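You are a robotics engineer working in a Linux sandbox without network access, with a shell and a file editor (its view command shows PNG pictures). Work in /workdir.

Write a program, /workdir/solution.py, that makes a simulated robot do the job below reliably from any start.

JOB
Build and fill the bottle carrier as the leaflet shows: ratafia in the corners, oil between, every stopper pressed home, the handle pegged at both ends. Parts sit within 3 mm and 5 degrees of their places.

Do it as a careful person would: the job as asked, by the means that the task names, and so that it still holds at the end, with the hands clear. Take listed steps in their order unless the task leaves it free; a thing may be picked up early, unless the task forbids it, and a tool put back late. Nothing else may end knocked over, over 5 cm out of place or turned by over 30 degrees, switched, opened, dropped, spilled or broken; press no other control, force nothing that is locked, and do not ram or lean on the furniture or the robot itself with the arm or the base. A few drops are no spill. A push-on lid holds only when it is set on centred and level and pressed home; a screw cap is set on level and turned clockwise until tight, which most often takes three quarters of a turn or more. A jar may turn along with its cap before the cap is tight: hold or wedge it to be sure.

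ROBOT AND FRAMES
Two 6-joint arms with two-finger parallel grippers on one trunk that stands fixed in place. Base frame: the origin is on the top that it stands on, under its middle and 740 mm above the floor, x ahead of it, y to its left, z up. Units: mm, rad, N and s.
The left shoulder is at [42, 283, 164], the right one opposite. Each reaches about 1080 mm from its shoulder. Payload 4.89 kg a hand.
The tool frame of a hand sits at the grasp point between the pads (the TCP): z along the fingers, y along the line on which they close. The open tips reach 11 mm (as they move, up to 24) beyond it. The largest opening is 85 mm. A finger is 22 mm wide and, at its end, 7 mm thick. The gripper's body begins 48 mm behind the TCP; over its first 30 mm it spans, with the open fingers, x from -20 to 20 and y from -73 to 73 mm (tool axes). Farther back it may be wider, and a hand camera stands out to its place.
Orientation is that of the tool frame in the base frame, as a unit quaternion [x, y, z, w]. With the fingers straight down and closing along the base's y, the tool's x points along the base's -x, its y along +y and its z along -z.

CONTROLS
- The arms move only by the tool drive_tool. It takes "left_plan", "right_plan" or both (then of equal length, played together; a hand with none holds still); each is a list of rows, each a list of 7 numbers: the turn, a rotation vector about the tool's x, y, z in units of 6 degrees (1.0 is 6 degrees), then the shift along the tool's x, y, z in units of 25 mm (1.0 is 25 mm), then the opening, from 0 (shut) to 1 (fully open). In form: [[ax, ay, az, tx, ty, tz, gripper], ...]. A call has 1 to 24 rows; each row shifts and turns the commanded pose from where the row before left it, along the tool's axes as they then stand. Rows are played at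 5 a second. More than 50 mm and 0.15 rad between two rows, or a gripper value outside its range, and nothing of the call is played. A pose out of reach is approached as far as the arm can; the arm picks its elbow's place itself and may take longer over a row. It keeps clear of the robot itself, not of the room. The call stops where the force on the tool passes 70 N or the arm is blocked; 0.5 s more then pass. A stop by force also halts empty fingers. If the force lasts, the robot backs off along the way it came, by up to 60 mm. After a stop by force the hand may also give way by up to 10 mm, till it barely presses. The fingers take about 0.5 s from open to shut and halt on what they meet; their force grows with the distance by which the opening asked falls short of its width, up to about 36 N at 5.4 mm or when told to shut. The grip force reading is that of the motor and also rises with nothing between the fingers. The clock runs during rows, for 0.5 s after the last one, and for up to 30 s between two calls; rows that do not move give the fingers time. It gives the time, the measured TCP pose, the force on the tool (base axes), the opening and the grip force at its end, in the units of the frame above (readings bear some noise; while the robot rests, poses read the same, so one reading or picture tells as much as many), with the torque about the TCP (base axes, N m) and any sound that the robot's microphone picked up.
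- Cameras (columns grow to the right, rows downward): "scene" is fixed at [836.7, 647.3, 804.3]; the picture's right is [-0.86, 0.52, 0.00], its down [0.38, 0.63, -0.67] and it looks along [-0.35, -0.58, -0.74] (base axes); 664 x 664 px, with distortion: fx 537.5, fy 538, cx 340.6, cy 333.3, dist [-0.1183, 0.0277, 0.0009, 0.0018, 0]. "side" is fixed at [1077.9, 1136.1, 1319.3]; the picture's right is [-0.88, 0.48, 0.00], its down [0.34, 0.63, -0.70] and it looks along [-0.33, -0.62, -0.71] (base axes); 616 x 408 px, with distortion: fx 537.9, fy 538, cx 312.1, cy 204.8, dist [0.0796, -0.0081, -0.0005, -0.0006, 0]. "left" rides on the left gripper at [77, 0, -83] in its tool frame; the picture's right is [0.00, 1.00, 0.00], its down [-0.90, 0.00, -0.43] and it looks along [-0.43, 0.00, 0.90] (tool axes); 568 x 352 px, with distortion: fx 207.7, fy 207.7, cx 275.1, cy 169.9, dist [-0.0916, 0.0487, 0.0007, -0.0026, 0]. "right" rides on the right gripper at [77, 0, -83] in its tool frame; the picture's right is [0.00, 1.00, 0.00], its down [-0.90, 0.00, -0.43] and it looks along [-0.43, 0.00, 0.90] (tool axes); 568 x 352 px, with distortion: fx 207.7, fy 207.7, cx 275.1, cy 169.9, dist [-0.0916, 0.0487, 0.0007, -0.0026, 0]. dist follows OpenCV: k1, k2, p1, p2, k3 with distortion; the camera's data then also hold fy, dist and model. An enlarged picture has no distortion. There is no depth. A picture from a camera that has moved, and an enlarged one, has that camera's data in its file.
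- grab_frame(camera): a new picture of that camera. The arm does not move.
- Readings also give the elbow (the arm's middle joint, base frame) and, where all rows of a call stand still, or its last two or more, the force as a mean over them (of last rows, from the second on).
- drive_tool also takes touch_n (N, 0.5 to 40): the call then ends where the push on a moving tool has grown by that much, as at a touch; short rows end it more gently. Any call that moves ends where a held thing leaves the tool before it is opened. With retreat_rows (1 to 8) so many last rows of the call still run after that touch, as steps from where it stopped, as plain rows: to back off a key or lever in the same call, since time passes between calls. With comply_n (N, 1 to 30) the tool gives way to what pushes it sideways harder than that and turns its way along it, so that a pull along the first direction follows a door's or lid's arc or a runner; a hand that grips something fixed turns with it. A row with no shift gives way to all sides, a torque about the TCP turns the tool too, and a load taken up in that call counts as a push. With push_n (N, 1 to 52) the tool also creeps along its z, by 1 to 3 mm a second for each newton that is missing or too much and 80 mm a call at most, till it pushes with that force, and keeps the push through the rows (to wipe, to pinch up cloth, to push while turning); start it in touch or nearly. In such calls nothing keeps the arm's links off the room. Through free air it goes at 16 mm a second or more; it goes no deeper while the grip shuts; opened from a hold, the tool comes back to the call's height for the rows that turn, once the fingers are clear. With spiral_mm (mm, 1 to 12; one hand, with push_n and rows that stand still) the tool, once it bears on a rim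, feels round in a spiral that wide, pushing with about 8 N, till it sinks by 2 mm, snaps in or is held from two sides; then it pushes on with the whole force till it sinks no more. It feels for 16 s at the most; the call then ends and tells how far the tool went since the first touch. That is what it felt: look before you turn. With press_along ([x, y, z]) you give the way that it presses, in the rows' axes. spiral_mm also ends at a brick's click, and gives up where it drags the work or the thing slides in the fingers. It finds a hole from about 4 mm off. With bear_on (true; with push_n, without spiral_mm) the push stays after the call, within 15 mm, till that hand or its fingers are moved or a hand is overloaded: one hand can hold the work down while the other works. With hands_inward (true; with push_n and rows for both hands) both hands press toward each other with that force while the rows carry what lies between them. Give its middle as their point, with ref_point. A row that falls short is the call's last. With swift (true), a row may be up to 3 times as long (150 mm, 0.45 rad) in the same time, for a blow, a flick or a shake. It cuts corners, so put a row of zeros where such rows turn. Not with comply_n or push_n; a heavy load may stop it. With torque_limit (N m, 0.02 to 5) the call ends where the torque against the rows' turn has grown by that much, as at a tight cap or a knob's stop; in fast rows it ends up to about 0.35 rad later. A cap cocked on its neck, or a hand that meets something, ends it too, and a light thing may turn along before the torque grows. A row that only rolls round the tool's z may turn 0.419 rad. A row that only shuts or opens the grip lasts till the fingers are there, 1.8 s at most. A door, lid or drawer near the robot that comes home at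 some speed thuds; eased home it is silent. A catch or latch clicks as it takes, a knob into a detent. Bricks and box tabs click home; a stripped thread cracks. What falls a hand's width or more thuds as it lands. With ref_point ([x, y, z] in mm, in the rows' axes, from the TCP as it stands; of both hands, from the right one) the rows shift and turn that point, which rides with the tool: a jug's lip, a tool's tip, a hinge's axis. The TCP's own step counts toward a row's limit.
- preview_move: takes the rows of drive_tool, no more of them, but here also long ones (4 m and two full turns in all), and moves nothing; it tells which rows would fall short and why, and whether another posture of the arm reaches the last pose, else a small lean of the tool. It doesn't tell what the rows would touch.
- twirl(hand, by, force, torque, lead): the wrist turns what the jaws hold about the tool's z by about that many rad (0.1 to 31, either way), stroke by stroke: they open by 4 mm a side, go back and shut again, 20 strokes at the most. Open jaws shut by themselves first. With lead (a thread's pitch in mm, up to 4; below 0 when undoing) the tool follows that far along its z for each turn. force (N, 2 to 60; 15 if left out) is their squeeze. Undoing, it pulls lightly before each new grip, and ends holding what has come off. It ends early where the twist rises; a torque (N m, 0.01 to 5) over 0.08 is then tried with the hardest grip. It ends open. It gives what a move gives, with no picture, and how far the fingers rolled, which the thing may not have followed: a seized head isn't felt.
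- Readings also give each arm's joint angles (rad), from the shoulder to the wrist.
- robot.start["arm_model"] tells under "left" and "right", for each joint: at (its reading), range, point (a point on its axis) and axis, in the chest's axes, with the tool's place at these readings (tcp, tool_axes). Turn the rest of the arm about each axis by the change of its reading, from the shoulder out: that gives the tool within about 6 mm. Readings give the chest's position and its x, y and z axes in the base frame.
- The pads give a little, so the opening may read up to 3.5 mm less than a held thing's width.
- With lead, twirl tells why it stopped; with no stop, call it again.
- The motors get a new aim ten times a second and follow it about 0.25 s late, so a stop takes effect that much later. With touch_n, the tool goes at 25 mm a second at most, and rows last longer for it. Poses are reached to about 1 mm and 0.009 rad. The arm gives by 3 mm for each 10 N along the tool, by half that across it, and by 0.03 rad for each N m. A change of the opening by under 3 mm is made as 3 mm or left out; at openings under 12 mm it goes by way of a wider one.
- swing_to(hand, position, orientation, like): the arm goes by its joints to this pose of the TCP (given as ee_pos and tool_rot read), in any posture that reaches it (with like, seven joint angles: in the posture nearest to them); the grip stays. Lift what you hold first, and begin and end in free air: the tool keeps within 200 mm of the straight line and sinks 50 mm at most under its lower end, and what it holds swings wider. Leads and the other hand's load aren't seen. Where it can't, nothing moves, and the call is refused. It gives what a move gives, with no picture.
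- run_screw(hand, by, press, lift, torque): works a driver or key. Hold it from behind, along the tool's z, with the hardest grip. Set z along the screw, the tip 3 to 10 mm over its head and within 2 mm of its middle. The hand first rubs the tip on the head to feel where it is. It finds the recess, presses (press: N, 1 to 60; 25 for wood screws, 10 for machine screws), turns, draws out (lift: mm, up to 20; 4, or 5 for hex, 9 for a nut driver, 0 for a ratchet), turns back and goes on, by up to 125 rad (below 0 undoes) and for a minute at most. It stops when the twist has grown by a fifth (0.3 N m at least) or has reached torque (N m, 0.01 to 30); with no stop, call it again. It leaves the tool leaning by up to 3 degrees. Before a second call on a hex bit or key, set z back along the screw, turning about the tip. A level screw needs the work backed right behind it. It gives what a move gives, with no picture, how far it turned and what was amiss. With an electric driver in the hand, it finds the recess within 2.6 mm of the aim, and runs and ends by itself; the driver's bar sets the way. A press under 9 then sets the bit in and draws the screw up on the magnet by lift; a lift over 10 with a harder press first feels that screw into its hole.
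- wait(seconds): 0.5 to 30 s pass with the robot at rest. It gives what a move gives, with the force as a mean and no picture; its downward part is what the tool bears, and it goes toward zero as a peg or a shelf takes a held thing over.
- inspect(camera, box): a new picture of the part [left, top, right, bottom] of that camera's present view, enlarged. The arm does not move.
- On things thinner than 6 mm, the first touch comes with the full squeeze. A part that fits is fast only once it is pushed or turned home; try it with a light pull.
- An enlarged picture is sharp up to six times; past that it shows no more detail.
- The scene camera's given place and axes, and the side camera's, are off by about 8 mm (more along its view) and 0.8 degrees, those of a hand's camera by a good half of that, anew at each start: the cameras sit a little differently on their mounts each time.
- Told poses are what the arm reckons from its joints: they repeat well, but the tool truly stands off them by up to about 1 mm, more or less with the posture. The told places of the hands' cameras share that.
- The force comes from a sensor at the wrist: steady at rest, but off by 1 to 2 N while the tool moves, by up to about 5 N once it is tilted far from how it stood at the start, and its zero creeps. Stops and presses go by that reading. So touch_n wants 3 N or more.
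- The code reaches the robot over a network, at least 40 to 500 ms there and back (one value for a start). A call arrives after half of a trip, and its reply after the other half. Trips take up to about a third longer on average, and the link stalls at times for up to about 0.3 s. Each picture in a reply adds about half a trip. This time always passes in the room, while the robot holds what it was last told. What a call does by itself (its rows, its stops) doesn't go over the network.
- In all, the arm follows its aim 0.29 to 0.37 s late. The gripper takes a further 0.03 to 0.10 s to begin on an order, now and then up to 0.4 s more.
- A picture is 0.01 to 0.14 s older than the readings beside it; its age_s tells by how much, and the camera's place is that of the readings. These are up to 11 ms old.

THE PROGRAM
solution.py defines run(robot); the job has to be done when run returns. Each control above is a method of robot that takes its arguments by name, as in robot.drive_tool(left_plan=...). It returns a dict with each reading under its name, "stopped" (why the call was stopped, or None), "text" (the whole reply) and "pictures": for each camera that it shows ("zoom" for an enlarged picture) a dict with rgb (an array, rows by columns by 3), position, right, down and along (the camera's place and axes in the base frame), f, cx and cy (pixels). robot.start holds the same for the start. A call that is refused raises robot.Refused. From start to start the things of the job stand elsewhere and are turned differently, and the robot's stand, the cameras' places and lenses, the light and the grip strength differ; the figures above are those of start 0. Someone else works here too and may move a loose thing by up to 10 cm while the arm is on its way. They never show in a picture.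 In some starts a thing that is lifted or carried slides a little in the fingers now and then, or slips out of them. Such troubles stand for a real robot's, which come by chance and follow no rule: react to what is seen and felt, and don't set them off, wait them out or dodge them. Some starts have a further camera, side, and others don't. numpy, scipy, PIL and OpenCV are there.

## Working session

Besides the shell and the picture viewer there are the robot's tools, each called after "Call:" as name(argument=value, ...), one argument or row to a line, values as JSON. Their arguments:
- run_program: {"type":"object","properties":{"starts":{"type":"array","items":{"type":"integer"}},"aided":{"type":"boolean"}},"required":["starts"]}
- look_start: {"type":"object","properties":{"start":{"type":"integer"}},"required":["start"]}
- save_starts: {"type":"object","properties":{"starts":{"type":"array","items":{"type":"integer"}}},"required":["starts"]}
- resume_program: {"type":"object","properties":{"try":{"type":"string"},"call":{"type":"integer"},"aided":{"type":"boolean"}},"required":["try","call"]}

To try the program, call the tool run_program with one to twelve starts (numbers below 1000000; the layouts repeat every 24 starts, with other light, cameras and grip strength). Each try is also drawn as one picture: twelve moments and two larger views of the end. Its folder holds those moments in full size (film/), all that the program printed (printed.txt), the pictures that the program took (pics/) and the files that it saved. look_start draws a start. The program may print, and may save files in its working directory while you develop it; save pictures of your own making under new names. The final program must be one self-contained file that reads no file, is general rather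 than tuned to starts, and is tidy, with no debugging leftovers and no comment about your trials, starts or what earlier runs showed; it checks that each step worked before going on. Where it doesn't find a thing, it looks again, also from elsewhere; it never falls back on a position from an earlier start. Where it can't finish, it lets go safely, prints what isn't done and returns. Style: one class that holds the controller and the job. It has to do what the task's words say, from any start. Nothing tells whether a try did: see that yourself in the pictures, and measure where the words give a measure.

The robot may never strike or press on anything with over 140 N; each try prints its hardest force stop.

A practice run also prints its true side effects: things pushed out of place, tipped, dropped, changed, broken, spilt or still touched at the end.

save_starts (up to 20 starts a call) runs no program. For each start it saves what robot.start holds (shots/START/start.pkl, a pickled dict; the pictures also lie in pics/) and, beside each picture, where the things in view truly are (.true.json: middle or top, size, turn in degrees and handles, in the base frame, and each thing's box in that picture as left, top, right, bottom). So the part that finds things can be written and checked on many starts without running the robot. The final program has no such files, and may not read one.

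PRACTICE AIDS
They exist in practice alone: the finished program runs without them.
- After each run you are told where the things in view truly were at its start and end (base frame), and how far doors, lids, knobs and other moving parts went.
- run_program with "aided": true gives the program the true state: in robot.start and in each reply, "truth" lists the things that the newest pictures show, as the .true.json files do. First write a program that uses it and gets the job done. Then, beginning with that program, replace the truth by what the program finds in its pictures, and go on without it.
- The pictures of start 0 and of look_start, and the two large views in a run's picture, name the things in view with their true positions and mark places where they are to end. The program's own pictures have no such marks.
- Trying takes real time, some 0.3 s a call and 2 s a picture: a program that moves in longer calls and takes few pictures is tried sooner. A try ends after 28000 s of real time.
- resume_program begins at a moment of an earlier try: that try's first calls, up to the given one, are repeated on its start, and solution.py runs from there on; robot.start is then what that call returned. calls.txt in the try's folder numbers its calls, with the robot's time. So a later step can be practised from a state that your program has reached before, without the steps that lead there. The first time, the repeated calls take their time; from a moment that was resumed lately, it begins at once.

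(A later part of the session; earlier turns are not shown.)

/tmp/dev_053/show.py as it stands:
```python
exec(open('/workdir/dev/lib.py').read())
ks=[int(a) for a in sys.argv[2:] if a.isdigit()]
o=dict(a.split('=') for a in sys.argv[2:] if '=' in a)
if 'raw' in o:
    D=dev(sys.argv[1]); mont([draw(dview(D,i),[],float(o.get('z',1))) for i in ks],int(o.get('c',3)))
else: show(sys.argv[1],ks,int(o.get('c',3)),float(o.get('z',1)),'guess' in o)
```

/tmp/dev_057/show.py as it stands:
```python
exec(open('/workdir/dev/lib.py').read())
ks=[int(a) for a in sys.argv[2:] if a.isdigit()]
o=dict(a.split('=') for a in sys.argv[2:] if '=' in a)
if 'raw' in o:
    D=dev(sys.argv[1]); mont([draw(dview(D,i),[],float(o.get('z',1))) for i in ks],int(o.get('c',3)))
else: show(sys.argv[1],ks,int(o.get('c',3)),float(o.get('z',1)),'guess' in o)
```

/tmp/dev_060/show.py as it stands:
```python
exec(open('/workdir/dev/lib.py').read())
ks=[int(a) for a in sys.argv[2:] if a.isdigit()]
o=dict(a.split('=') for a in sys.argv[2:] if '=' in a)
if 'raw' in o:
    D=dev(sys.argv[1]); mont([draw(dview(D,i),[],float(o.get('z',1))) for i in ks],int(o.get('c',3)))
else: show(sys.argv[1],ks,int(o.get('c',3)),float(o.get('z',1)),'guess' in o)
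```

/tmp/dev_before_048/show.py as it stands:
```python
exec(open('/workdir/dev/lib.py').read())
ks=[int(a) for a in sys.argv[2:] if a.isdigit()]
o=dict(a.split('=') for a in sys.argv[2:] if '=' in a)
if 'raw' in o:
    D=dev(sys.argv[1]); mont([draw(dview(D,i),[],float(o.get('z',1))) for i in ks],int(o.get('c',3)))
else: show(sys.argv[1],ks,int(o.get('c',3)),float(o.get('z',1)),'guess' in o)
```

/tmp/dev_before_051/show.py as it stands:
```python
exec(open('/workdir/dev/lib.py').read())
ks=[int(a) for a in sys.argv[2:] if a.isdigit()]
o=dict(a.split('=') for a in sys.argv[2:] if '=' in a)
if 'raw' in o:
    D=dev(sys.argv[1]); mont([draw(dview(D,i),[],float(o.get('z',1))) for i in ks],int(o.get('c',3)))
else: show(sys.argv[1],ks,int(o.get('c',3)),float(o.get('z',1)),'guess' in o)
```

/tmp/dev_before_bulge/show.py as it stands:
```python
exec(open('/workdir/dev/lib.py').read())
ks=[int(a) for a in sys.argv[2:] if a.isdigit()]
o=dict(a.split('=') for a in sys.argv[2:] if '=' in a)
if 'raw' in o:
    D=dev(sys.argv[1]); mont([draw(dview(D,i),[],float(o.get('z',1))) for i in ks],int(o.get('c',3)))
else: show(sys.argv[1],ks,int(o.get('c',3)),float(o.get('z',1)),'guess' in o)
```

Call:
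run_program(
  starts=[200,201,202,203,204,205,206,207],
)

```text
start 200: the program ran to its end; ended at 1259 s after 560 calls; force stops 0; side effects: none; picture: runs/062_start200/film.png
truly, at the start (base frame, mm): wooden bottle carrier middle [483.0, -8.0, 29.0], turned 73.0 degrees; long divider middle [351.0, -234.0, 37.0], turned 96.0 degrees; short divider middle [441.0, -225.0, 37.0], turned 96.0 degrees; short divider middle [396.0, -230.0, 37.0], turned 96.0 degrees; small ratafia bottle middle [573.0, -170.0, 63.0], turned -22.0 degrees; small oil bottle middle [646.0, -185.0, 63.0], turned 84.0 degrees; small ratafia bottle middle [568.0, -326.0, 63.0], turned 122.0 degrees; small ratafia bottle middle [493.0, 178.0, 63.0], turned 104.0 degrees; small oil bottle middle [585.0, 279.0, 63.0], turned 102.0 degrees; small ratafia bottle middle [482.0, 246.0, 63.0], turned 89.0 degrees; carrier handle middle [462.0, 415.0, 100.0], turned 164.0 degrees; handle peg middle [618.0, -54.0, 9.0], turned -53.0 degrees; handle peg middle [639.0, 65.0, 9.0], turned 84.0 degrees; cork stopper middle [405.0, 207.0, 21.0], turned 84.0 degrees; cork stopper middle [410.0, 255.0, 21.0], turned 84.0 degrees; cork stopper middle [416.0, 302.0, 21.0], turned 84.0 degrees
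truly, at the end (base frame, mm): wooden bottle carrier middle [482.0, -7.0, 29.0], turned 52.0 degrees; long divider middle [482.0, -7.0, 31.0], turned 52.0 degrees; short divider middle [498.0, 15.0, 31.0], turned -38.0 degrees; short divider middle [466.0, -28.0, 31.0], turned -38.0 degrees; small ratafia bottle middle [430.0, -32.0, 69.0], turned -90.0 degrees; small oil bottle middle [503.0, -24.0, 69.0], turned 106.0 degrees; small ratafia bottle middle [471.0, -66.0, 69.0], turned 175.0 degrees; small ratafia bottle middle [537.0, 20.0, 69.0], turned 68.0 degrees; small oil bottle middle [462.0, 10.0, 69.0], turned 66.0 degrees; small ratafia bottle middle [494.0, 52.0, 69.0], turned 111.0 degrees; carrier handle middle [483.0, -7.0, 100.0], turned -128.0 degrees; handle peg middle [422.0, -85.0, 35.0], turned -127.0 degrees; handle peg middle [544.0, 72.0, 35.0], turned 52.0 degrees; cork stopper middle [430.0, -32.0, 132.0], turned 15.0 degrees; cork stopper middle [537.0, 20.0, 132.0], turned 46.0 degrees; cork stopper middle [462.0, 10.0, 132.0], turned 46.0 degrees
The carrier is built and filled.

start 201: the program ran to its end; ended at 1234 s after 556 calls; force stops 0; side effects: none; picture: runs/062_start201/film.png
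truly, at the start (base frame, mm): wooden bottle carrier middle [430.0, -53.0, 29.0], turned 80.0 degrees; long divider middle [391.0, -261.0, 37.0], turned 98.0 degrees; short divider middle [480.0, -248.0, 37.0], turned 98.0 degrees; short divider middle [436.0, -255.0, 37.0], turned 98.0 degrees; small ratafia bottle middle [572.0, -212.0, 63.0], turned 102.0 degrees; small oil bottle middle [612.0, -281.0, 63.0], turned 76.0 degrees; small ratafia bottle middle [593.0, -378.0, 63.0], turned 117.0 degrees; small ratafia bottle middle [494.0, 105.0, 63.0], turned -11.0 degrees; small oil bottle middle [587.0, 241.0, 63.0], turned -145.0 degrees; small ratafia bottle middle [475.0, 249.0, 63.0], turned 93.0 degrees; carrier handle middle [429.0, 368.0, 100.0], turned -175.0 degrees; handle peg middle [656.0, -30.0, 9.0], turned -124.0 degrees; handle peg middle [618.0, 45.0, 9.0], turned 106.0 degrees; cork stopper middle [404.0, 140.0, 21.0], turned 86.0 degrees; cork stopper middle [407.0, 188.0, 21.0], turned 86.0 degrees; cork stopper middle [410.0, 235.0, 21.0], turned 86.0 degrees
truly, at the end (base frame, mm): wooden bottle carrier middle [433.0, -50.0, 29.0], turned 80.0 degrees; long divider middle [433.0, -50.0, 31.0], turned -100.0 degrees; short divider middle [428.0, -77.0, 31.0], turned 170.0 degrees; short divider middle [438.0, -24.0, 31.0], turned 171.0 degrees; small ratafia bottle middle [469.0, -1.0, 69.0], turned 93.0 degrees; small oil bottle middle [406.0, -47.0, 69.0], turned 95.0 degrees; small ratafia bottle middle [450.0, -108.0, 69.0], turned -133.0 degrees; small ratafia bottle middle [399.0, -98.0, 69.0], turned -21.0 degrees; small oil bottle middle [460.0, -54.0, 69.0], turned 175.0 degrees; small ratafia bottle middle [417.0, 6.0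, 69.0], turned 23.0 degrees; carrier handle middle [433.0, -51.0, 100.0], turned 80.0 degrees; handle peg middle [417.0, -148.0, 35.0], turned -100.0 degrees; handle peg middle [450.0, 47.0, 35.0], turned 80.0 degrees; cork stopper middle [469.0, -1.0, 132.0], turned 77.0 degrees; cork stopper middle [417.0, 6.0, 132.0], turned -14.0 degrees; cork stopper middle [406.0, -47.0, 132.0], turned 16.0 degrees
Trouble: the carrier is not where it should be
The carrier is built and filled.

start 202: the program ran to its end; ended at 1418 s after 555 calls; force stops 0; side effects: none; picture: runs/062_start202/film.png
truly, at the start (base frame, mm): wooden bottle carrier middle [469.0, -5.0, 29.0], turned 87.0 degrees; long divider middle [347.0, -217.0, 37.0], turned 89.0 degrees; short divider middle [437.0, -219.0, 37.0], turned 89.0 degrees; short divider middle [392.0, -218.0, 37.0], turned 89.0 degrees; small ratafia bottle middle [531.0, -161.0, 63.0], turned 68.0 degrees; small oil bottle middle [624.0, -162.0, 63.0], turned 106.0 degrees; small ratafia bottle middle [428.0, -335.0, 63.0], turned -20.0 degrees; small ratafia bottle middle [497.0, 165.0, 63.0], turned 83.0 degrees; small oil bottle middle [593.0, 279.0, 63.0], turned 89.0 degrees; small ratafia bottle middle [493.0, 284.0, 63.0], turned 109.0 degrees; carrier handle middle [329.0, 331.0, 100.0], turned 180.0 degrees; handle peg middle [628.0, 18.0, 9.0], turned -164.0 degrees; handle peg middle [587.0, 134.0, 9.0], turned 86.0 degrees; cork stopper middle [401.0, 152.0, 21.0], turned 89.0 degrees; cork stopper middle [402.0, 200.0, 21.0], turned 89.0 degrees; cork stopper middle [403.0, 248.0, 21.0], turned 89.0 degrees
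truly, at the end (base frame, mm): wooden bottle carrier middle [469.0, -5.0, 29.0], turned 87.0 degrees; long divider middle [469.0, -5.0, 31.0], turned 87.0 degrees; short divider middle [470.0, 22.0, 31.0], turned 177.0 degrees; short divider middle [467.0, -32.0, 31.0], turned 177.0 degrees; small ratafia bottle middle [439.0, -56.0, 69.0], turned 126.0 degrees; small oil bottle middle [495.0, -6.0, 69.0], turned 133.0 degrees; small ratafia bottle middle [498.0, 47.0, 69.0], turned -24.0 degrees; small ratafia bottle middle [492.0, -59.0, 69.0], turned 80.0 degrees; small oil bottle middle [443.0, -3.0, 69.0], turned 56.0 degrees; small ratafia bottle middle [447.0, 50.0, 69.0], turned 46.0 degrees; carrier handle middle [469.0, -5.0, 100.0], turned -93.0 degrees; handle peg middle [463.0, -104.0, 35.0], turned -93.0 degrees; handle peg middle [474.0, 95.0, 35.0], turned 87.0 degrees; cork stopper middle [498.0, 47.0, 132.0], turned 86.0 degrees; cork stopper middle [447.0, 50.0, 132.0], turned -4.0 degrees; cork stopper middle [443.0, -3.0, 132.0], turned -5.0 degrees
Trouble: the peg is not where it should be
The carrier is built and filled.

start 203: the program ran to its end; ended at 1149 s after 517 calls; force stops 0; side effects: none; picture: runs/062_start203/film.png
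truly, at the start (base frame, mm): wooden bottle carrier middle [432.0, -25.0, 29.0], turned 93.0 degrees; long divider middle [349.0, -270.0, 37.0], turned 94.0 degrees; short divider middle [439.0, -265.0, 37.0], turned 94.0 degrees; short divider middle [394.0, -267.0, 37.0], turned 94.0 degrees; small ratafia bottle middle [645.0, -99.0, 63.0], turned 99.0 degrees; small oil bottle middle [609.0, -247.0, 63.0], turned 61.0 degrees; small ratafia bottle middle [501.0, -334.0, 63.0], turned 118.0 degrees; small ratafia bottle middle [528.0, 144.0, 63.0], turned 92.0 degrees; small oil bottle middle [512.0, 220.0, 63.0], turned -154.0 degrees; small ratafia bottle middle [620.0, 152.0, 63.0], turned -106.0 degrees; carrier handle middle [365.0, 389.0, 100.0], turned -178.0 degrees; handle peg middle [658.0, -28.0, 9.0], turned -65.0 degrees; handle peg middle [651.0, 71.0, 9.0], turned 58.0 degrees; cork stopper middle [406.0, 122.0, 21.0], turned 91.0 degrees; cork stopper middle [405.0, 170.0, 21.0], turned 91.0 degrees; cork stopper middle [404.0, 218.0, 21.0], turned 91.0 degrees
truly, at the end (base frame, mm): wooden bottle carrier middle [431.0, -21.0, 29.0], turned 93.0 degrees; long divider middle [431.0, -21.0, 31.0], turned -86.0 degrees; short divider middle [433.0, -48.0, 31.0], turned 3.0 degrees; short divider middle [430.0, 6.0, 31.0], turned -176.0 degrees; small ratafia bottle middle [408.0, -75.0, 69.0], turned 133.0 degrees; small oil bottle middle [405.0, -22.0, 69.0], turned 95.0 degrees; small ratafia bottle middle [401.0, 30.0, 69.0], turned -179.0 degrees; small ratafia bottle middle [460.0, -72.0, 69.0], turned 125.0 degrees; small oil bottle middle [458.0, -19.0, 69.0], turned 180.0 degrees; small ratafia bottle middle [455.0, 34.0, 69.0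], turned 167.0 degrees; carrier handle middle [431.0, -21.0, 100.0], turned 93.0 degrees; handle peg middle [436.0, -120.0, 35.0], turned -87.0 degrees; handle peg middle [425.0, 79.0, 35.0], turned 94.0 degrees; cork stopper middle [408.0, -75.0, 132.0], turned 95.0 degrees; cork stopper middle [401.0, 30.0, 132.0], turned 35.0 degrees; cork stopper middle [405.0, -22.0, 132.0], turned 95.0 degrees
The carrier is built and filled.

start 204: the program ran to its end; ended at 1177 s after 519 calls; force stops 0; side effects: none; picture: runs/062_start204/film.png
truly, at the start (base frame, mm): wooden bottle carrier middle [449.0, 38.0, 29.0], turned 109.0 degrees; long divider middle [364.0, -171.0, 37.0], turned 94.0 degrees; short divider middle [454.0, -165.0, 37.0], turned 94.0 degrees; short divider middle [409.0, -168.0, 37.0], turned 94.0 degrees; small ratafia bottle middle [606.0, -112.0, 63.0], turned 98.0 degrees; small oil bottle middle [510.0, -186.0, 63.0], turned 90.0 degrees; small ratafia bottle middle [460.0, -279.0, 63.0], turned 124.0 degrees; small ratafia bottle middle [478.0, 212.0, 63.0], turned 75.0 degrees; small oil bottle middle [510.0, 345.0, 63.0], turned 76.0 degrees; small ratafia bottle middle [649.0, 232.0, 63.0], turned -127.0 degrees; carrier handle middle [419.0, 441.0, 100.0], turned -168.0 degrees; handle peg middle [662.0, 8.0, 9.0], turned -121.0 degrees; handle peg middle [613.0, 72.0, 9.0], turned -139.0 degrees; cork stopper middle [380.0, 198.0, 21.0], turned 89.0 degrees; cork stopper middle [380.0, 246.0, 21.0], turned 89.0 degrees; cork stopper middle [381.0, 294.0, 21.0], turned 89.0 degrees
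truly, at the end (base frame, mm): wooden bottle carrier middle [449.0, 37.0, 29.0], turned 109.0 degrees; long divider middle [449.0, 38.0, 31.0], turned 109.0 degrees; short divider middle [457.0, 12.0, 31.0], turned 19.0 degrees; short divider middle [440.0, 62.0, 31.0], turned 19.0 degrees; small ratafia bottle middle [491.0, -3.0, 69.0], turned 87.0 degrees; small oil bottle middle [473.0, 47.0, 69.0], turned 139.0 degrees; small ratafia bottle middle [456.0, 96.0, 69.0], turned -131.0 degrees; small ratafia bottle middle [441.0, -21.0, 69.0], turned 33.0 degrees; small oil bottle middle [424.0, 30.0, 69.0], turned 32.0 degrees; small ratafia bottle middle [406.0, 79.0, 69.0], turned -169.0 degrees; carrier handle middle [449.0, 37.0, 100.0], turned 109.0 degrees; handle peg middle [417.0, 132.0, 35.0], turned 108.0 degrees; handle peg middle [480.0, -57.0, 35.0], turned -71.0 degrees; cork stopper middle [491.0, -3.0, 132.0], turned 108.0 degrees; cork stopper middle [441.0, -21.0, 132.0], turned 78.0 degrees; cork stopper middle [424.0, 30.0, 132.0], turned 18.0 degrees
The carrier is built and filled.

start 205: the program ran to its end; ended at 1178 s after 544 calls; force stops 0; side effects: none; picture: runs/062_start205/film.png
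truly, at the start (base frame, mm): wooden bottle carrier middle [412.0, 37.0, 29.0], turned 97.0 degrees; long divider middle [358.0, -172.0, 37.0], turned 61.0 degrees; short divider middle [437.0, -215.0, 37.0], turned 61.0 degrees; short divider middle [397.0, -194.0, 37.0], turned 61.0 degrees; small ratafia bottle middle [547.0, -101.0, 63.0], turned 88.0 degrees; small oil bottle middle [579.0, -201.0, 63.0], turned 80.0 degrees; small ratafia bottle middle [569.0, -299.0, 63.0], turned 69.0 degrees; small ratafia bottle middle [501.0, 196.0, 63.0], turned 100.0 degrees; small oil bottle middle [533.0, 336.0, 63.0], turned 104.0 degrees; small ratafia bottle middle [600.0, 283.0, 63.0], turned 83.0 degrees; carrier handle middle [334.0, 439.0, 100.0], turned -153.0 degrees; handle peg middle [525.0, 74.0, 9.0], turned -10.0 degrees; handle peg middle [601.0, 36.0, 9.0], turned 100.0 degrees; cork stopper middle [399.0, 189.0, 21.0], turned 82.0 degrees; cork stopper middle [406.0, 237.0, 21.0], turned 82.0 degrees; cork stopper middle [413.0, 284.0, 21.0], turned 82.0 degrees
truly, at the end (base frame, mm): wooden bottle carrier middle [412.0, 38.0, 29.0], turned 97.0 degrees; long divider middle [412.0, 38.0, 31.0], turned 97.0 degrees; short divider middle [408.0, 64.0, 31.0], turned 7.0 degrees; short divider middle [415.0, 12.0, 31.0], turned 7.0 degrees; small ratafia bottle middle [392.0, -18.0, 69.0], turned 126.0 degrees; small oil bottle middle [437.0, 42.0, 69.0], turned 117.0 degrees; small ratafia bottle middle [446.0, -12.0, 69.0], turned 78.0 degrees; small ratafia bottle middle [432.0, 95.0, 69.0], turned 107.0 degrees; small oil bottle middle [386.0, 36.0, 69.0], turned 82.0 degrees; small ratafia bottle middle [380.0, 88.0, 69.0], turned 30.0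 degrees; carrier handle middle [412.0, 38.0, 100.0], turned 97.0 degrees; handle peg middle [424.0, -60.0, 35.0], turned -83.0 degrees; handle peg middle [399.0, 137.0, 35.0], turned 97.0 degrees; cork stopper middle [446.0, -12.0, 132.0], turned 89.0 degrees; cork stopper middle [392.0, -18.0, 132.0], turned -1.0 degrees; cork stopper middle [386.0, 36.0, 132.0], turned -1.0 degrees
The carrier is built and filled.

start 206: the program ran to its end; ended at 1390 s after 591 calls; force stops 0; side effects: none; picture: runs/062_start206/film.png
truly, at the start (base frame, mm): wooden bottle carrier middle [465.0, -20.0, 29.0], turned 86.0 degrees; long divider middle [339.0, -273.0, 37.0], turned 94.0 degrees; short divider middle [429.0, -267.0, 37.0], turned 94.0 degrees; short divider middle [384.0, -270.0, 37.0], turned 94.0 degrees; small ratafia bottle middle [598.0, -176.0, 63.0], turned 72.0 degrees; small oil bottle middle [612.0, -258.0, 63.0], turned 67.0 degrees; small ratafia bottle middle [505.0, -341.0, 63.0], turned -2.0 degrees; small ratafia bottle middle [650.0, 49.0, 63.0], turned -145.0 degrees; small oil bottle middle [492.0, 260.0, 63.0], turned 78.0 degrees; small ratafia bottle middle [610.0, 231.0, 63.0], turned 104.0 degrees; carrier handle middle [557.0, 379.0, 100.0], turned 177.0 degrees; handle peg middle [569.0, -49.0, 9.0], turned 103.0 degrees; handle peg middle [566.0, 71.0, 9.0], turned 98.0 degrees; cork stopper middle [396.0, 182.0, 21.0], turned 86.0 degrees; cork stopper middle [400.0, 230.0, 21.0], turned 86.0 degrees; cork stopper middle [403.0, 278.0, 21.0], turned 86.0 degrees
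truly, at the end (base frame, mm): wooden bottle carrier middle [465.0, -19.0, 29.0], turned 85.0 degrees; long divider middle [465.0, -19.0, 31.0], turned -95.0 degrees; short divider middle [467.0, 8.0, 31.0], turned 175.0 degrees; short divider middle [463.0, -46.0, 31.0], turned 175.0 degrees; small ratafia bottle middle [434.0, -70.0, 69.0], turned 128.0 degrees; small oil bottle middle [438.0, -17.0, 69.0], turned 97.0 degrees; small ratafia bottle middle [497.0, 31.0, 69.0], turned -5.0 degrees; small ratafia bottle middle [488.0, -73.0, 69.0], turned -116.0 degrees; small oil bottle middle [492.0, -20.0, 69.0], turned 43.0 degrees; small ratafia bottle middle [444.0, 37.0, 69.0], turned 41.0 degrees; carrier handle middle [465.0, -19.0, 100.0], turned 86.0 degrees; handle peg middle [457.0, -118.0, 35.0], turned -94.0 degrees; handle peg middle [472.0, 80.0, 35.0], turned 86.0 degrees; cork stopper middle [497.0, 31.0, 132.0], turned 51.0 degrees; cork stopper middle [444.0, 37.0, 132.0], turned -9.0 degrees; cork stopper middle [492.0, -20.0, 132.0], turned 141.0 degrees
Trouble: the bottle slipped out of the fingers
The carrier is built and filled.

start 207: the program ran to its end; ended at 1351 s after 556 calls; force stops 0; side effects: none; picture: runs/062_start207/film.png
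truly, at the start (base frame, mm): wooden bottle carrier middle [190.0, 0.0, 29.0], turned -90.0 degrees; long divider middle [331.0, 218.0, 37.0], turned -72.0 degrees; short divider middle [245.0, 191.0, 37.0], turned -72.0 degrees; short divider middle [288.0, 205.0, 37.0], turned -72.0 degrees; small ratafia bottle middle [62.0, 181.0, 63.0], turned -112.0 degrees; small oil bottle middle [141.0, 147.0, 63.0], turned -22.0 degrees; small ratafia bottle middle [167.0, 336.0, 63.0], turned -52.0 degrees; small ratafia bottle middle [168.0, -140.0, 63.0], turned -97.0 degrees; small oil bottle middle [142.0, -238.0, 63.0], turned -36.0 degrees; small ratafia bottle middle [21.0, -182.0, 63.0], turned -86.0 degrees; carrier handle middle [277.0, -398.0, 100.0], turned -16.0 degrees; handle peg middle [71.0, 58.0, 9.0], turned -55.0 degrees; handle peg middle [91.0, -111.0, 9.0], turned -119.0 degrees; cork stopper middle [315.0, -149.0, 21.0], turned -112.0 degrees; cork stopper middle [297.0, -194.0, 21.0], turned -112.0 degrees; cork stopper middle [279.0, -238.0, 21.0], turned -112.0 degrees
truly, at the end (base frame, mm): wooden bottle carrier middle [215.0, 0.0, 29.0], turned -91.0 degrees; long divider middle [215.0, 0.0, 31.0], turned -91.0 degrees; short divider middle [215.0, -27.0, 31.0], turned -1.0 degrees; short divider middle [216.0, 27.0, 31.0], turned -1.0 degrees; small ratafia bottle middle [241.0, 54.0, 69.0], turned -52.0 degrees; small oil bottle middle [189.0, 1.0, 69.0], turned -23.0 degrees; small ratafia bottle middle [241.0, -52.0, 69.0], turned 7.0 degrees; small ratafia bottle middle [190.0, 54.0, 69.0], turned -68.0 degrees; small oil bottle middle [241.0, -1.0, 69.0], turned 173.0 degrees; small ratafia bottle middle [188.0, -52.0, 69.0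], turned -86.0 degrees; carrier handle middle [215.0, 1.0, 100.0], turned -91.0 degrees; handle peg middle [216.0, 100.0, 35.0], turned 90.0 degrees; handle peg middle [214.0, -99.0, 35.0], turned -91.0 degrees; cork stopper middle [241.0, -52.0, 132.0], turned -84.0 degrees; cork stopper middle [241.0, 54.0, 132.0], turned -113.0 degrees; cork stopper middle [241.0, -1.0, 132.0], turned -113.0 degrees
The carrier is built and filled.
```

```bash
cd /workdir; ls runs/062_start201; cut -c1-200 /tmp/sim_a.txt | tail -n +14; for s in 201 202; do echo == $s; grep -B8 -A3 "PRINT Trouble" runs/062_start$s/log.txt | cut -c1-220; grep STOCK runs/062_start$s/log.txt | cut -c1-200; done
```

```text
calls.txt
dev.pkl
film
film.png
log.txt
pics
printed.txt
solution.py
66 ok least 3 rows 2817 cpu 98 ['moved peg 20mm -0deg']
67 ok least 3 rows 3033 cpu 101 ['moved carrier 20mm 10deg', 'moved peg 0mm -30deg']
68 ok least 5 rows 2620 cpu 72 []
69 ok least 10 rows 2801 cpu 93 ['moved carrier 60mm 60deg', 'moved peg 0mm -180deg']
70 ok least 6 rows 3001 cpu 121 ['moved carrier 0mm -10deg', 'moved peg 45mm -60deg', 'moved peg 171mm 60deg']
72 ok least 1 rows 2945 cpu 90 ['moved carrier 0mm 10deg', 'moved peg 20mm -120deg']
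73 ok least 3 rows 2968 cpu 99 ['moved carrier 0mm 20deg', 'moved peg 0mm -30deg', 'moved peg 0mm 120deg']
74 ok least 3 rows 2587 cpu 82 []
75 ok least 13 rows 2716 cpu 84 ['moved peg 20mm 90deg']
76 ok least 8 rows 2796 cpu 116 ['moved carrier 0mm -10deg', 'moved peg 0mm -60deg', 'moved peg 0mm -30deg']
77 ok least 8 rows 2744 cpu 128 ['moved carrier 100mm 50deg', 'moved peg 152mm -120deg']
78 ok least 5 rows 2749 cpu 103 ['moved peg 0mm -60deg']
80 ok least 3 rows 2791 cpu 83 ['moved peg 40mm 60deg', 'moved peg 0mm 30deg']
81 ok least 11 rows 2561 cpu 80 []
== 201
 120.7 #54   EXTRA the right tool went since the first touch [-0.6, -0.2, -27.9]
 120.7 #54   SPIRAL (430.0 -53.7 76.9|-100.1 t0.8) ["right joints allow a turn about the tool's z of: [3.84, -2.094]", 'the right tool went since the first touch: [-0.6, -0.2, -27.9]', 'stopped in row 3 (right hand): it 
 138.0 #55   drive right {'push_n': 8, 'spiral_mm': 3, 'press_along': [0.01383301432776448, -0.004065946696918056, 0.9998960524934909]} w None -> 4.8 (432.3 -53.4 74.1|-100.7 t1.1) F [-2.3 3.5 6.5]  
 138.0 #55   EXTRA the right tool went since the first touch [2.5, 0.2, -2.8]
 138.0 #55   SPIRAL (432.3 -53.4 74.1|-100.7 t1.1) ["right joints allow a turn about the tool's z of: [3.84, -2.094]", 'the right tool went since the first touch: [2.5, 0.2, -2.8]']
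 140.6 #56   slide_in False short 56.29
 142.4 #58   fit9 other [25] sh 0.32 n 106 d [-1.2 -1.2 0.0] [0.0 0.0 -0.1] (431.2 -55.3 0.0|79.8 t0.0)
 142.4 #58   fit10 other [25] sh 0.35 n 116 d [-1.2 -1.9 0.1] [0.0 0.0 -0.1] (431.8 -55.4 0.1|79.8 t0.0)
 142.4 #58 PRINT Trouble: the carrier is not where it should be
 142.4 #58 CHECK
 160.8 #62   drive left {} w 85.0 -> 85.2 (430.4 265.2 429.5|-60.0 t0.2) F [-0.3 0.1 -0.1]  
 165.5 #64   drive left {} w 85.0 -> 85.2 (430.0 265.5 429.1|-179.9 t0.2) F [-0.4 -0.2 0.4]  
  63.6 #33 STOCK True leafle(309.4 -107.3 0.0|1.3 t0.0) carrie(430.4 -53.7 0.0|79.8 t0.0) handle(430.3 368.3 12.0|5.4 t0.0) long d(391.8 -261.5 12.0|98.3 t0.0) short (436.3 -254.9 12.0|98.3 t0.0) shor
 186.4 #74 STOCK True leafle(310.2 -116.9 0.0|1.2 t0.0) carrie(432.2 -50.4 0.0|81.3 t0.0) handle(430.4 368.2 12.0|5.4 t0.0) short (436.7 -254.5 12.0|98.0 t0.0) short (480.3 -240.7 12.0|96.6 t0.0) cork
== 202
1140.2 #457   slide_in True short 0.22
1142.0 #458   drive left {} w 30 -> 30.2 (468.5 -2.7 184.4|-93.3 t17.7) F [1.9 0.1 0.7]  
1144.9 #460   fit102 handle [94] sh 0.97 n 182 d [-0.7 0.3 -0.2] [0.1 -0.0 0.1] (467.7 -5.4 11.8|86.9 t0.1)
1144.9 #460 CHECK
1144.9 #460 PICK left peg (586.6 144.9 9.0|-94.0 t0.0) heading -94 tilt 24 cpu 96
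1157.7 #463   drive left {} w 32 -> 30.2 (468.2 -3.0 253.9|-93.3 t17.7) F [1.4 0.5 -0.3]  
1167.8 #466   fit103 other [95] sh 0.00 n 0 d [0.0 0.0 0.0] [0.0 0.0 -0.0] (586.6 144.9 9.0|-94.0 t0.0)
1167.8 #466   fit104 other [95] sh 0.00 n 0 d [0.0 0.0 0.0] [0.0 0.0 -0.0] (586.6 144.9 9.0|-94.0 t0.0)
1167.8 #466 PRINT Trouble: the peg is not where it should be
1167.8 #466 CHECK
1181.5 #469   drive left {} w 85.0 -> 85.3 (430.9 265.2 429.8|-60.0 t0.2) F [0.2 0.0 -0.5]  
1187.0 #471   drive left {} w 85.0 -> 85.3 (431.0 265.1 429.4|179.9 t0.3) F [0.0 0.2 -0.2]  
  77.1 #33 STOCK True leafle(301.7 16.5 0.0|-3.8 t0.0) carrie(468.4 -4.6 0.0|86.6 t0.0) handle(328.2 330.1 12.0|-0.2 t0.0) long d(347.2 -216.9 12.0|89.2 t0.0) short (392.1 -217.1 12.0|89.1 t0.0) short
1247.1 #494 STOCK True leafle(301.7 15.5 0.0|-3.8 t0.0) carrie(468.0 -4.6 0.0|86.8 t0.0) peg(642.5 110.4 9.0|-87.0 t0.0) peg(616.1 15.1 9.0|15.4 t0.0)
```

```bash
cd /workdir && sed -n '/PICK/,/#90 /p' runs/062_start201/log.txt | grep -v "EXTRA\|CHECK" | cut -c1-330 | head -60
```

```text
  63.6 #33 PICK right long divider (391.8 -261.5 12.0|98.3 t0.0) heading -82 tilt 0 cpu 14
  78.3 #34   drive right {} w 22 -> 21.9 (410.1 -256.3 509.0|179.9 t0.4) F [0.3 0.8 -0.2]  
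  82.1 #36   fit0 other [18] sh 0.96 n 352 d [0.1 1.4 0.0] [1.4 0.0 0.2] (390.5 -261.6 12.0|98.5 t1.4)
  84.5 #37   settle  [-0.11 0.33 -0.55] [0.13 0.15 -0.02]
  86.7 #38   drive right {'touch_n': 6} w None -> 21.9 (391.6 -261.3 62.1|98.5 t1.2) F [0.0 0.3 0.7]  
  86.7 #38   settle  [-0.16 0.01 -1.05] [0.13 0.15 -0.02]
  88.2 #39   drive right {} w 0 -> 4.8 (391.7 -261.3 62.3|98.5 t1.4) F [0.1 0.3 1.2]  
 109.2 #44   drive left {} w 85.0 -> 85.2 (558.0 -19.8 282.5|14.6 t30.0) F [0.4 -0.2 0.2]  
 109.2 #44   watch True (558.0 -19.8 282.5|14.6 t30.0)
 109.2 #45   fit1 other [19] sh 0.92 n 325 d [-0.7 -0.1 0.0] [0.0 0.0 0.0] (430.4 -54.4 0.0|79.8 t0.0)
 109.2 #47   fit2 carrier [21] sh 0.81 n 340 d [1.1 -0.1 -0.1] [0.1 0.0 -0.2] (430.6 -53.3 -0.1|79.7 t0.1)
 109.2 #47   fit3 other [20, 21] sh 0.88 n 410 d [1.2 0.2 0.0] [-0.0 -0.2 0.3] (430.0 -54.5 79.9|-100.0 t0.3)
 109.2 #47   fit4 other [20, 21] sh 0.88 n 407 d [1.2 0.2 0.0] [0.0 -0.2 0.4] (430.0 -54.5 79.9|-100.0 t0.3)
 111.8 #49   fit5 other [22] sh 0.95 n 315 d [0.4 0.2 0.0] [0.0 0.0 0.1] (430.2 -54.0 0.0|79.9 t0.0)
 111.8 #51   fit6 carrier [24] sh 0.80 n 331 d [0.6 -0.1 -0.3] [0.0 0.0 -0.2] (430.4 -53.4 -0.3|79.7 t0.0)
 111.8 #51   fit7 other [23, 24] sh 0.87 n 393 d [-0.4 -0.3 0.1] [-0.0 0.0 -0.2] (430.1 -53.5 64.9|-100.6 t0.2)
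 111.8 #51   fit8 other [23, 24] sh 0.87 n 393 d [-0.4 -0.3 0.1] [0.0 0.1 -0.2] (430.1 -53.5 64.9|-100.6 t0.2)
 114.4 #52   settle  [0.21 -0.38 0.29] [-0.27 -0.01 -0.16]
 116.4 #53   drive right {'touch_n': 4} w None -> 4.8 (430.1 -53.3 106.0|-100.3 t0.7) F [0.0 -0.6 0.2] stopped in row 6 (right hand): TOU 
 120.7 #54   drive right {'push_n': 8, 'spiral_mm': 3, 'press_along': [0.006069498440898739, -0.0009316017933213836, 0.9999811464756599]} w None -> 4.8 (430.0 -53.7 76.9|-100.1 t0.8) F [0.1 1.1 1.6] stopped in row 3 (right hand): it sank and bears again, or is held from two sides; the commanded pose is now the measured one 
 120.7 #54   SPIRAL (430.0 -53.7 76.9|-100.1 t0.8) ["right joints allow a turn about the tool's z of: [3.84, -2.094]", 'the right tool went since the first touch: [-0.6, -0.2, -27.9]', 'stopped in row 3 (right hand): it sank and bears again, or is held from two sides; the commanded pose is now the measured one']
 138.0 #55   drive right {'push_n': 8, 'spiral_mm': 3, 'press_along': [0.01383301432776448, -0.004065946696918056, 0.9998960524934909]} w None -> 4.8 (432.3 -53.4 74.1|-100.7 t1.1) F [-2.3 3.5 6.5]  
 138.0 #55   SPIRAL (432.3 -53.4 74.1|-100.7 t1.1) ["right joints allow a turn about the tool's z of: [3.84, -2.094]", 'the right tool went since the first touch: [2.5, 0.2, -2.8]']
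 140.6 #56   slide_in False short 56.29
 142.4 #58   fit9 other [25] sh 0.32 n 106 d [-1.2 -1.2 0.0] [0.0 0.0 -0.1] (431.2 -55.3 0.0|79.8 t0.0)
 142.4 #58   fit10 other [25] sh 0.35 n 116 d [-1.2 -1.9 0.1] [0.0 0.0 -0.1] (431.8 -55.4 0.1|79.8 t0.0)
 142.4 #58 PRINT Trouble: the carrier is not where it should be
 160.8 #62   drive left {} w 85.0 -> 85.2 (430.4 265.2 429.5|-60.0 t0.2) F [-0.3 0.1 -0.1]  
 165.5 #64   drive left {} w 85.0 -> 85.2 (430.0 265.5 429.1|-179.9 t0.2) F [-0.4 -0.2 0.4]  
 170.3 #66   drive left {} w 85.0 -> 85.2 (430.0 265.5 429.2|60.1 t0.4) F [0.0 0.0 0.6]  
 173.6 #68   drive left {} w 85.0 -> 85.2 (439.5 130.3 429.6|0.8 t0.2) F [0.1 0.2 0.4]  
 178.3 #70   drive left {} w 85.0 -> 85.2 (439.5 130.5 429.2|119.9 t0.0) F [0.0 0.0 0.2]  
 183.1 #72   drive left {} w 85.0 -> 85.2 (439.6 130.5 429.4|-120.1 t0.1) F [0.0 0.1 0.5]  
 186.4 #74 STOCK True leafle(310.2 -116.9 0.0|1.2 t0.0) carrie(432.2 -50.4 0.0|81.3 t0.0) handle(430.4 368.2 12.0|5.4 t0.0) short (436.7 -254.5 12.0|98.0 t0.0) short (480.3 -240.7 12.0|96.6 t0.0) cork(405.1 139.6 6.0|0.0 t0.0) cork(410.9 235.4 6.0|0.0 t0.0) cork(356.9 142.6 6.0|0.0 t0.0) cork(362.8 238.4 6.0|0.0 t0.0) cork(408.2
 205.3 #77   drive left {} w 85.0 -> 85.2 (559.4 -15.9 280.8|15.0 t29.9) F [0.5 0.1 0.5]  
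 205.3 #77   watch True (559.4 -15.9 280.8|15.0 t29.9)
 205.3 #78   fit11 other [32] sh 0.92 n 326 d [-0.7 1.0 0.0] [0.0 0.0 0.0] (431.1 -51.0 0.0|81.3 t0.0)
 205.3 #80   fit12 carrier [34] sh 0.81 n 338 d [0.4 -0.4 -0.2] [0.0 0.0 -0.1] (431.5 -50.7 -0.2|81.2 t0.1)
 205.3 #80   fit13 other [33, 34] sh 0.89 n 406 d [0.4 -0.3 2.2] [-0.0 2.3 0.2] (433.1 -48.5 82.4|-98.6 t2.4)
 205.3 #80   fit14 other [33, 34] sh 0.88 n 404 d [0.4 -0.3 2.3] [0.0 2.4 0.1] (433.2 -48.5 82.5|-98.6 t2.5)
 207.9 #82   fit15 other [35] sh 0.89 n 288 d [0.0 0.2 0.0] [0.0 0.0 0.1] (430.9 -51.0 0.0|81.4 t0.0)
 207.9 #84   fit16 carrier [37] sh 0.80 n 328 d [0.4 -0.6 -0.1] [0.0 0.0 -0.2] (431.6 -50.7 -0.1|81.2 t0.0)
 207.9 #84   fit17 other [36, 37] sh 0.83 n 375 d [-0.0 0.0 0.4] [0.0 0.6 -0.0] (431.6 -49.9 65.3|-99.1 t0.6)
 207.9 #84   fit18 other [36, 37] sh 0.83 n 376 d [-0.0 0.0 0.4] [-0.0 0.7 -0.0] (431.6 -49.9 65.3|-99.1 t0.6)
 210.4 #85   settle  [-0.00 0.17 0.23] [0.27 0.23 -0.18]
 212.4 #86   drive right {'touch_n': 4} w None -> 4.8 (432.0 -49.1 100.8|-99.2 t2.5) F [-0.3 -0.2 0.3]  
 216.0 #87   drive right {'touch_n': 6} w None -> 4.8 (432.2 -48.9 53.9|-99.0 t2.7) F [0.0 0.9 1.3] stopped in row 14 (right hand): TO 
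 216.0 #87   slide_in True short 0.53
 217.5 #88   drive right {} w 17 -> 16.8 (432.2 -48.9 53.9|-99.0 t2.7) F [0.0 0.4 0.3]  
 220.1 #90   fit19 long divider [38] sh 0.94 n 271 d [-0.1 0.9 1.2] [0.3 0.0 -0.2] (431.9 -51.0 7.2|-98.8 t0.3)
 220.1 #90 PICK right short divider (436.7 -254.5 12.0|98.0 t0.0) heading -82 tilt 0 cpu 27
 231.1 #93   drive right {} w 22 -> 21.9 (432.1 -48.8 123.4|-99.0 t2.7) F [-0.7 -0.1 0.1]  
 239.8 #96   fit20 other [39] sh 0.98 n 195 d [0.4 0.7 -0.0] [-0.0 0.0 0.1] (436.0 -254.2 12.0|98.1 t0.0)
 248.2 #101   settle [-0.1 0.2 0.2][-0.3 -0.3 -0.1][-0.3 -0.3 -0.3] [0.09 0.36 -0.26] [-0.05 0.16 -0.24]
 250.4 #102   drive right {'touch_n': 6} w None -> 21.9 (439.2 -278.2 62.6|97.9 t0.1) F [0.1 -0.1 0.7]  
 256.6 #106   settle [0.2 0.3 0.4][0.2 0.3 -0.5][-0.3 -0.4 0.4] [0.04 -0.05 -0.06] [-0.05 0.16 0.33]
 258.2 #107   drive right {} w 0 -> 4.8 (439.4 -278.0 63.1|98.4 t0.1) F [-0.3 0.4 0.6]  
 274.6 #111   drive left {} w 85.0 -> 85.2 (469.0 103.3 281.0|75.0 t29.7) F [0.3 -0.7 0.1]  
 274.6 #111   watch True (469.0 103.3 281.0|75.0 t29.7)
 274.6 #112   fit21 other [40] sh 0.96 n 470 d [0.7 -1.4 0.0] [0.0 0.0 -0.3] (432.4 -50.5 0.0|81.1 t0.0)
```

```bash
cd /workdir && python3 dev/show.py 062_start201 5 6 7 9 c=2 z=1.6 && grep -n "^ *5[3-9] \|^ *6[0-1] " runs/062_start201/calls.txt | cut -c1-250
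```

```text
53:53 116.4 s drive_tool
54:54 120.7 s drive_tool
55:55 138.0 s drive_tool
56:56 140.6 s drive_tool
57:57 142.4 s drive_tool
58:58 142.5 s inspect
59:59 146.3 s drive_tool
60:60 150.3 s drive_tool
61:61 156.0 s drive_tool
```

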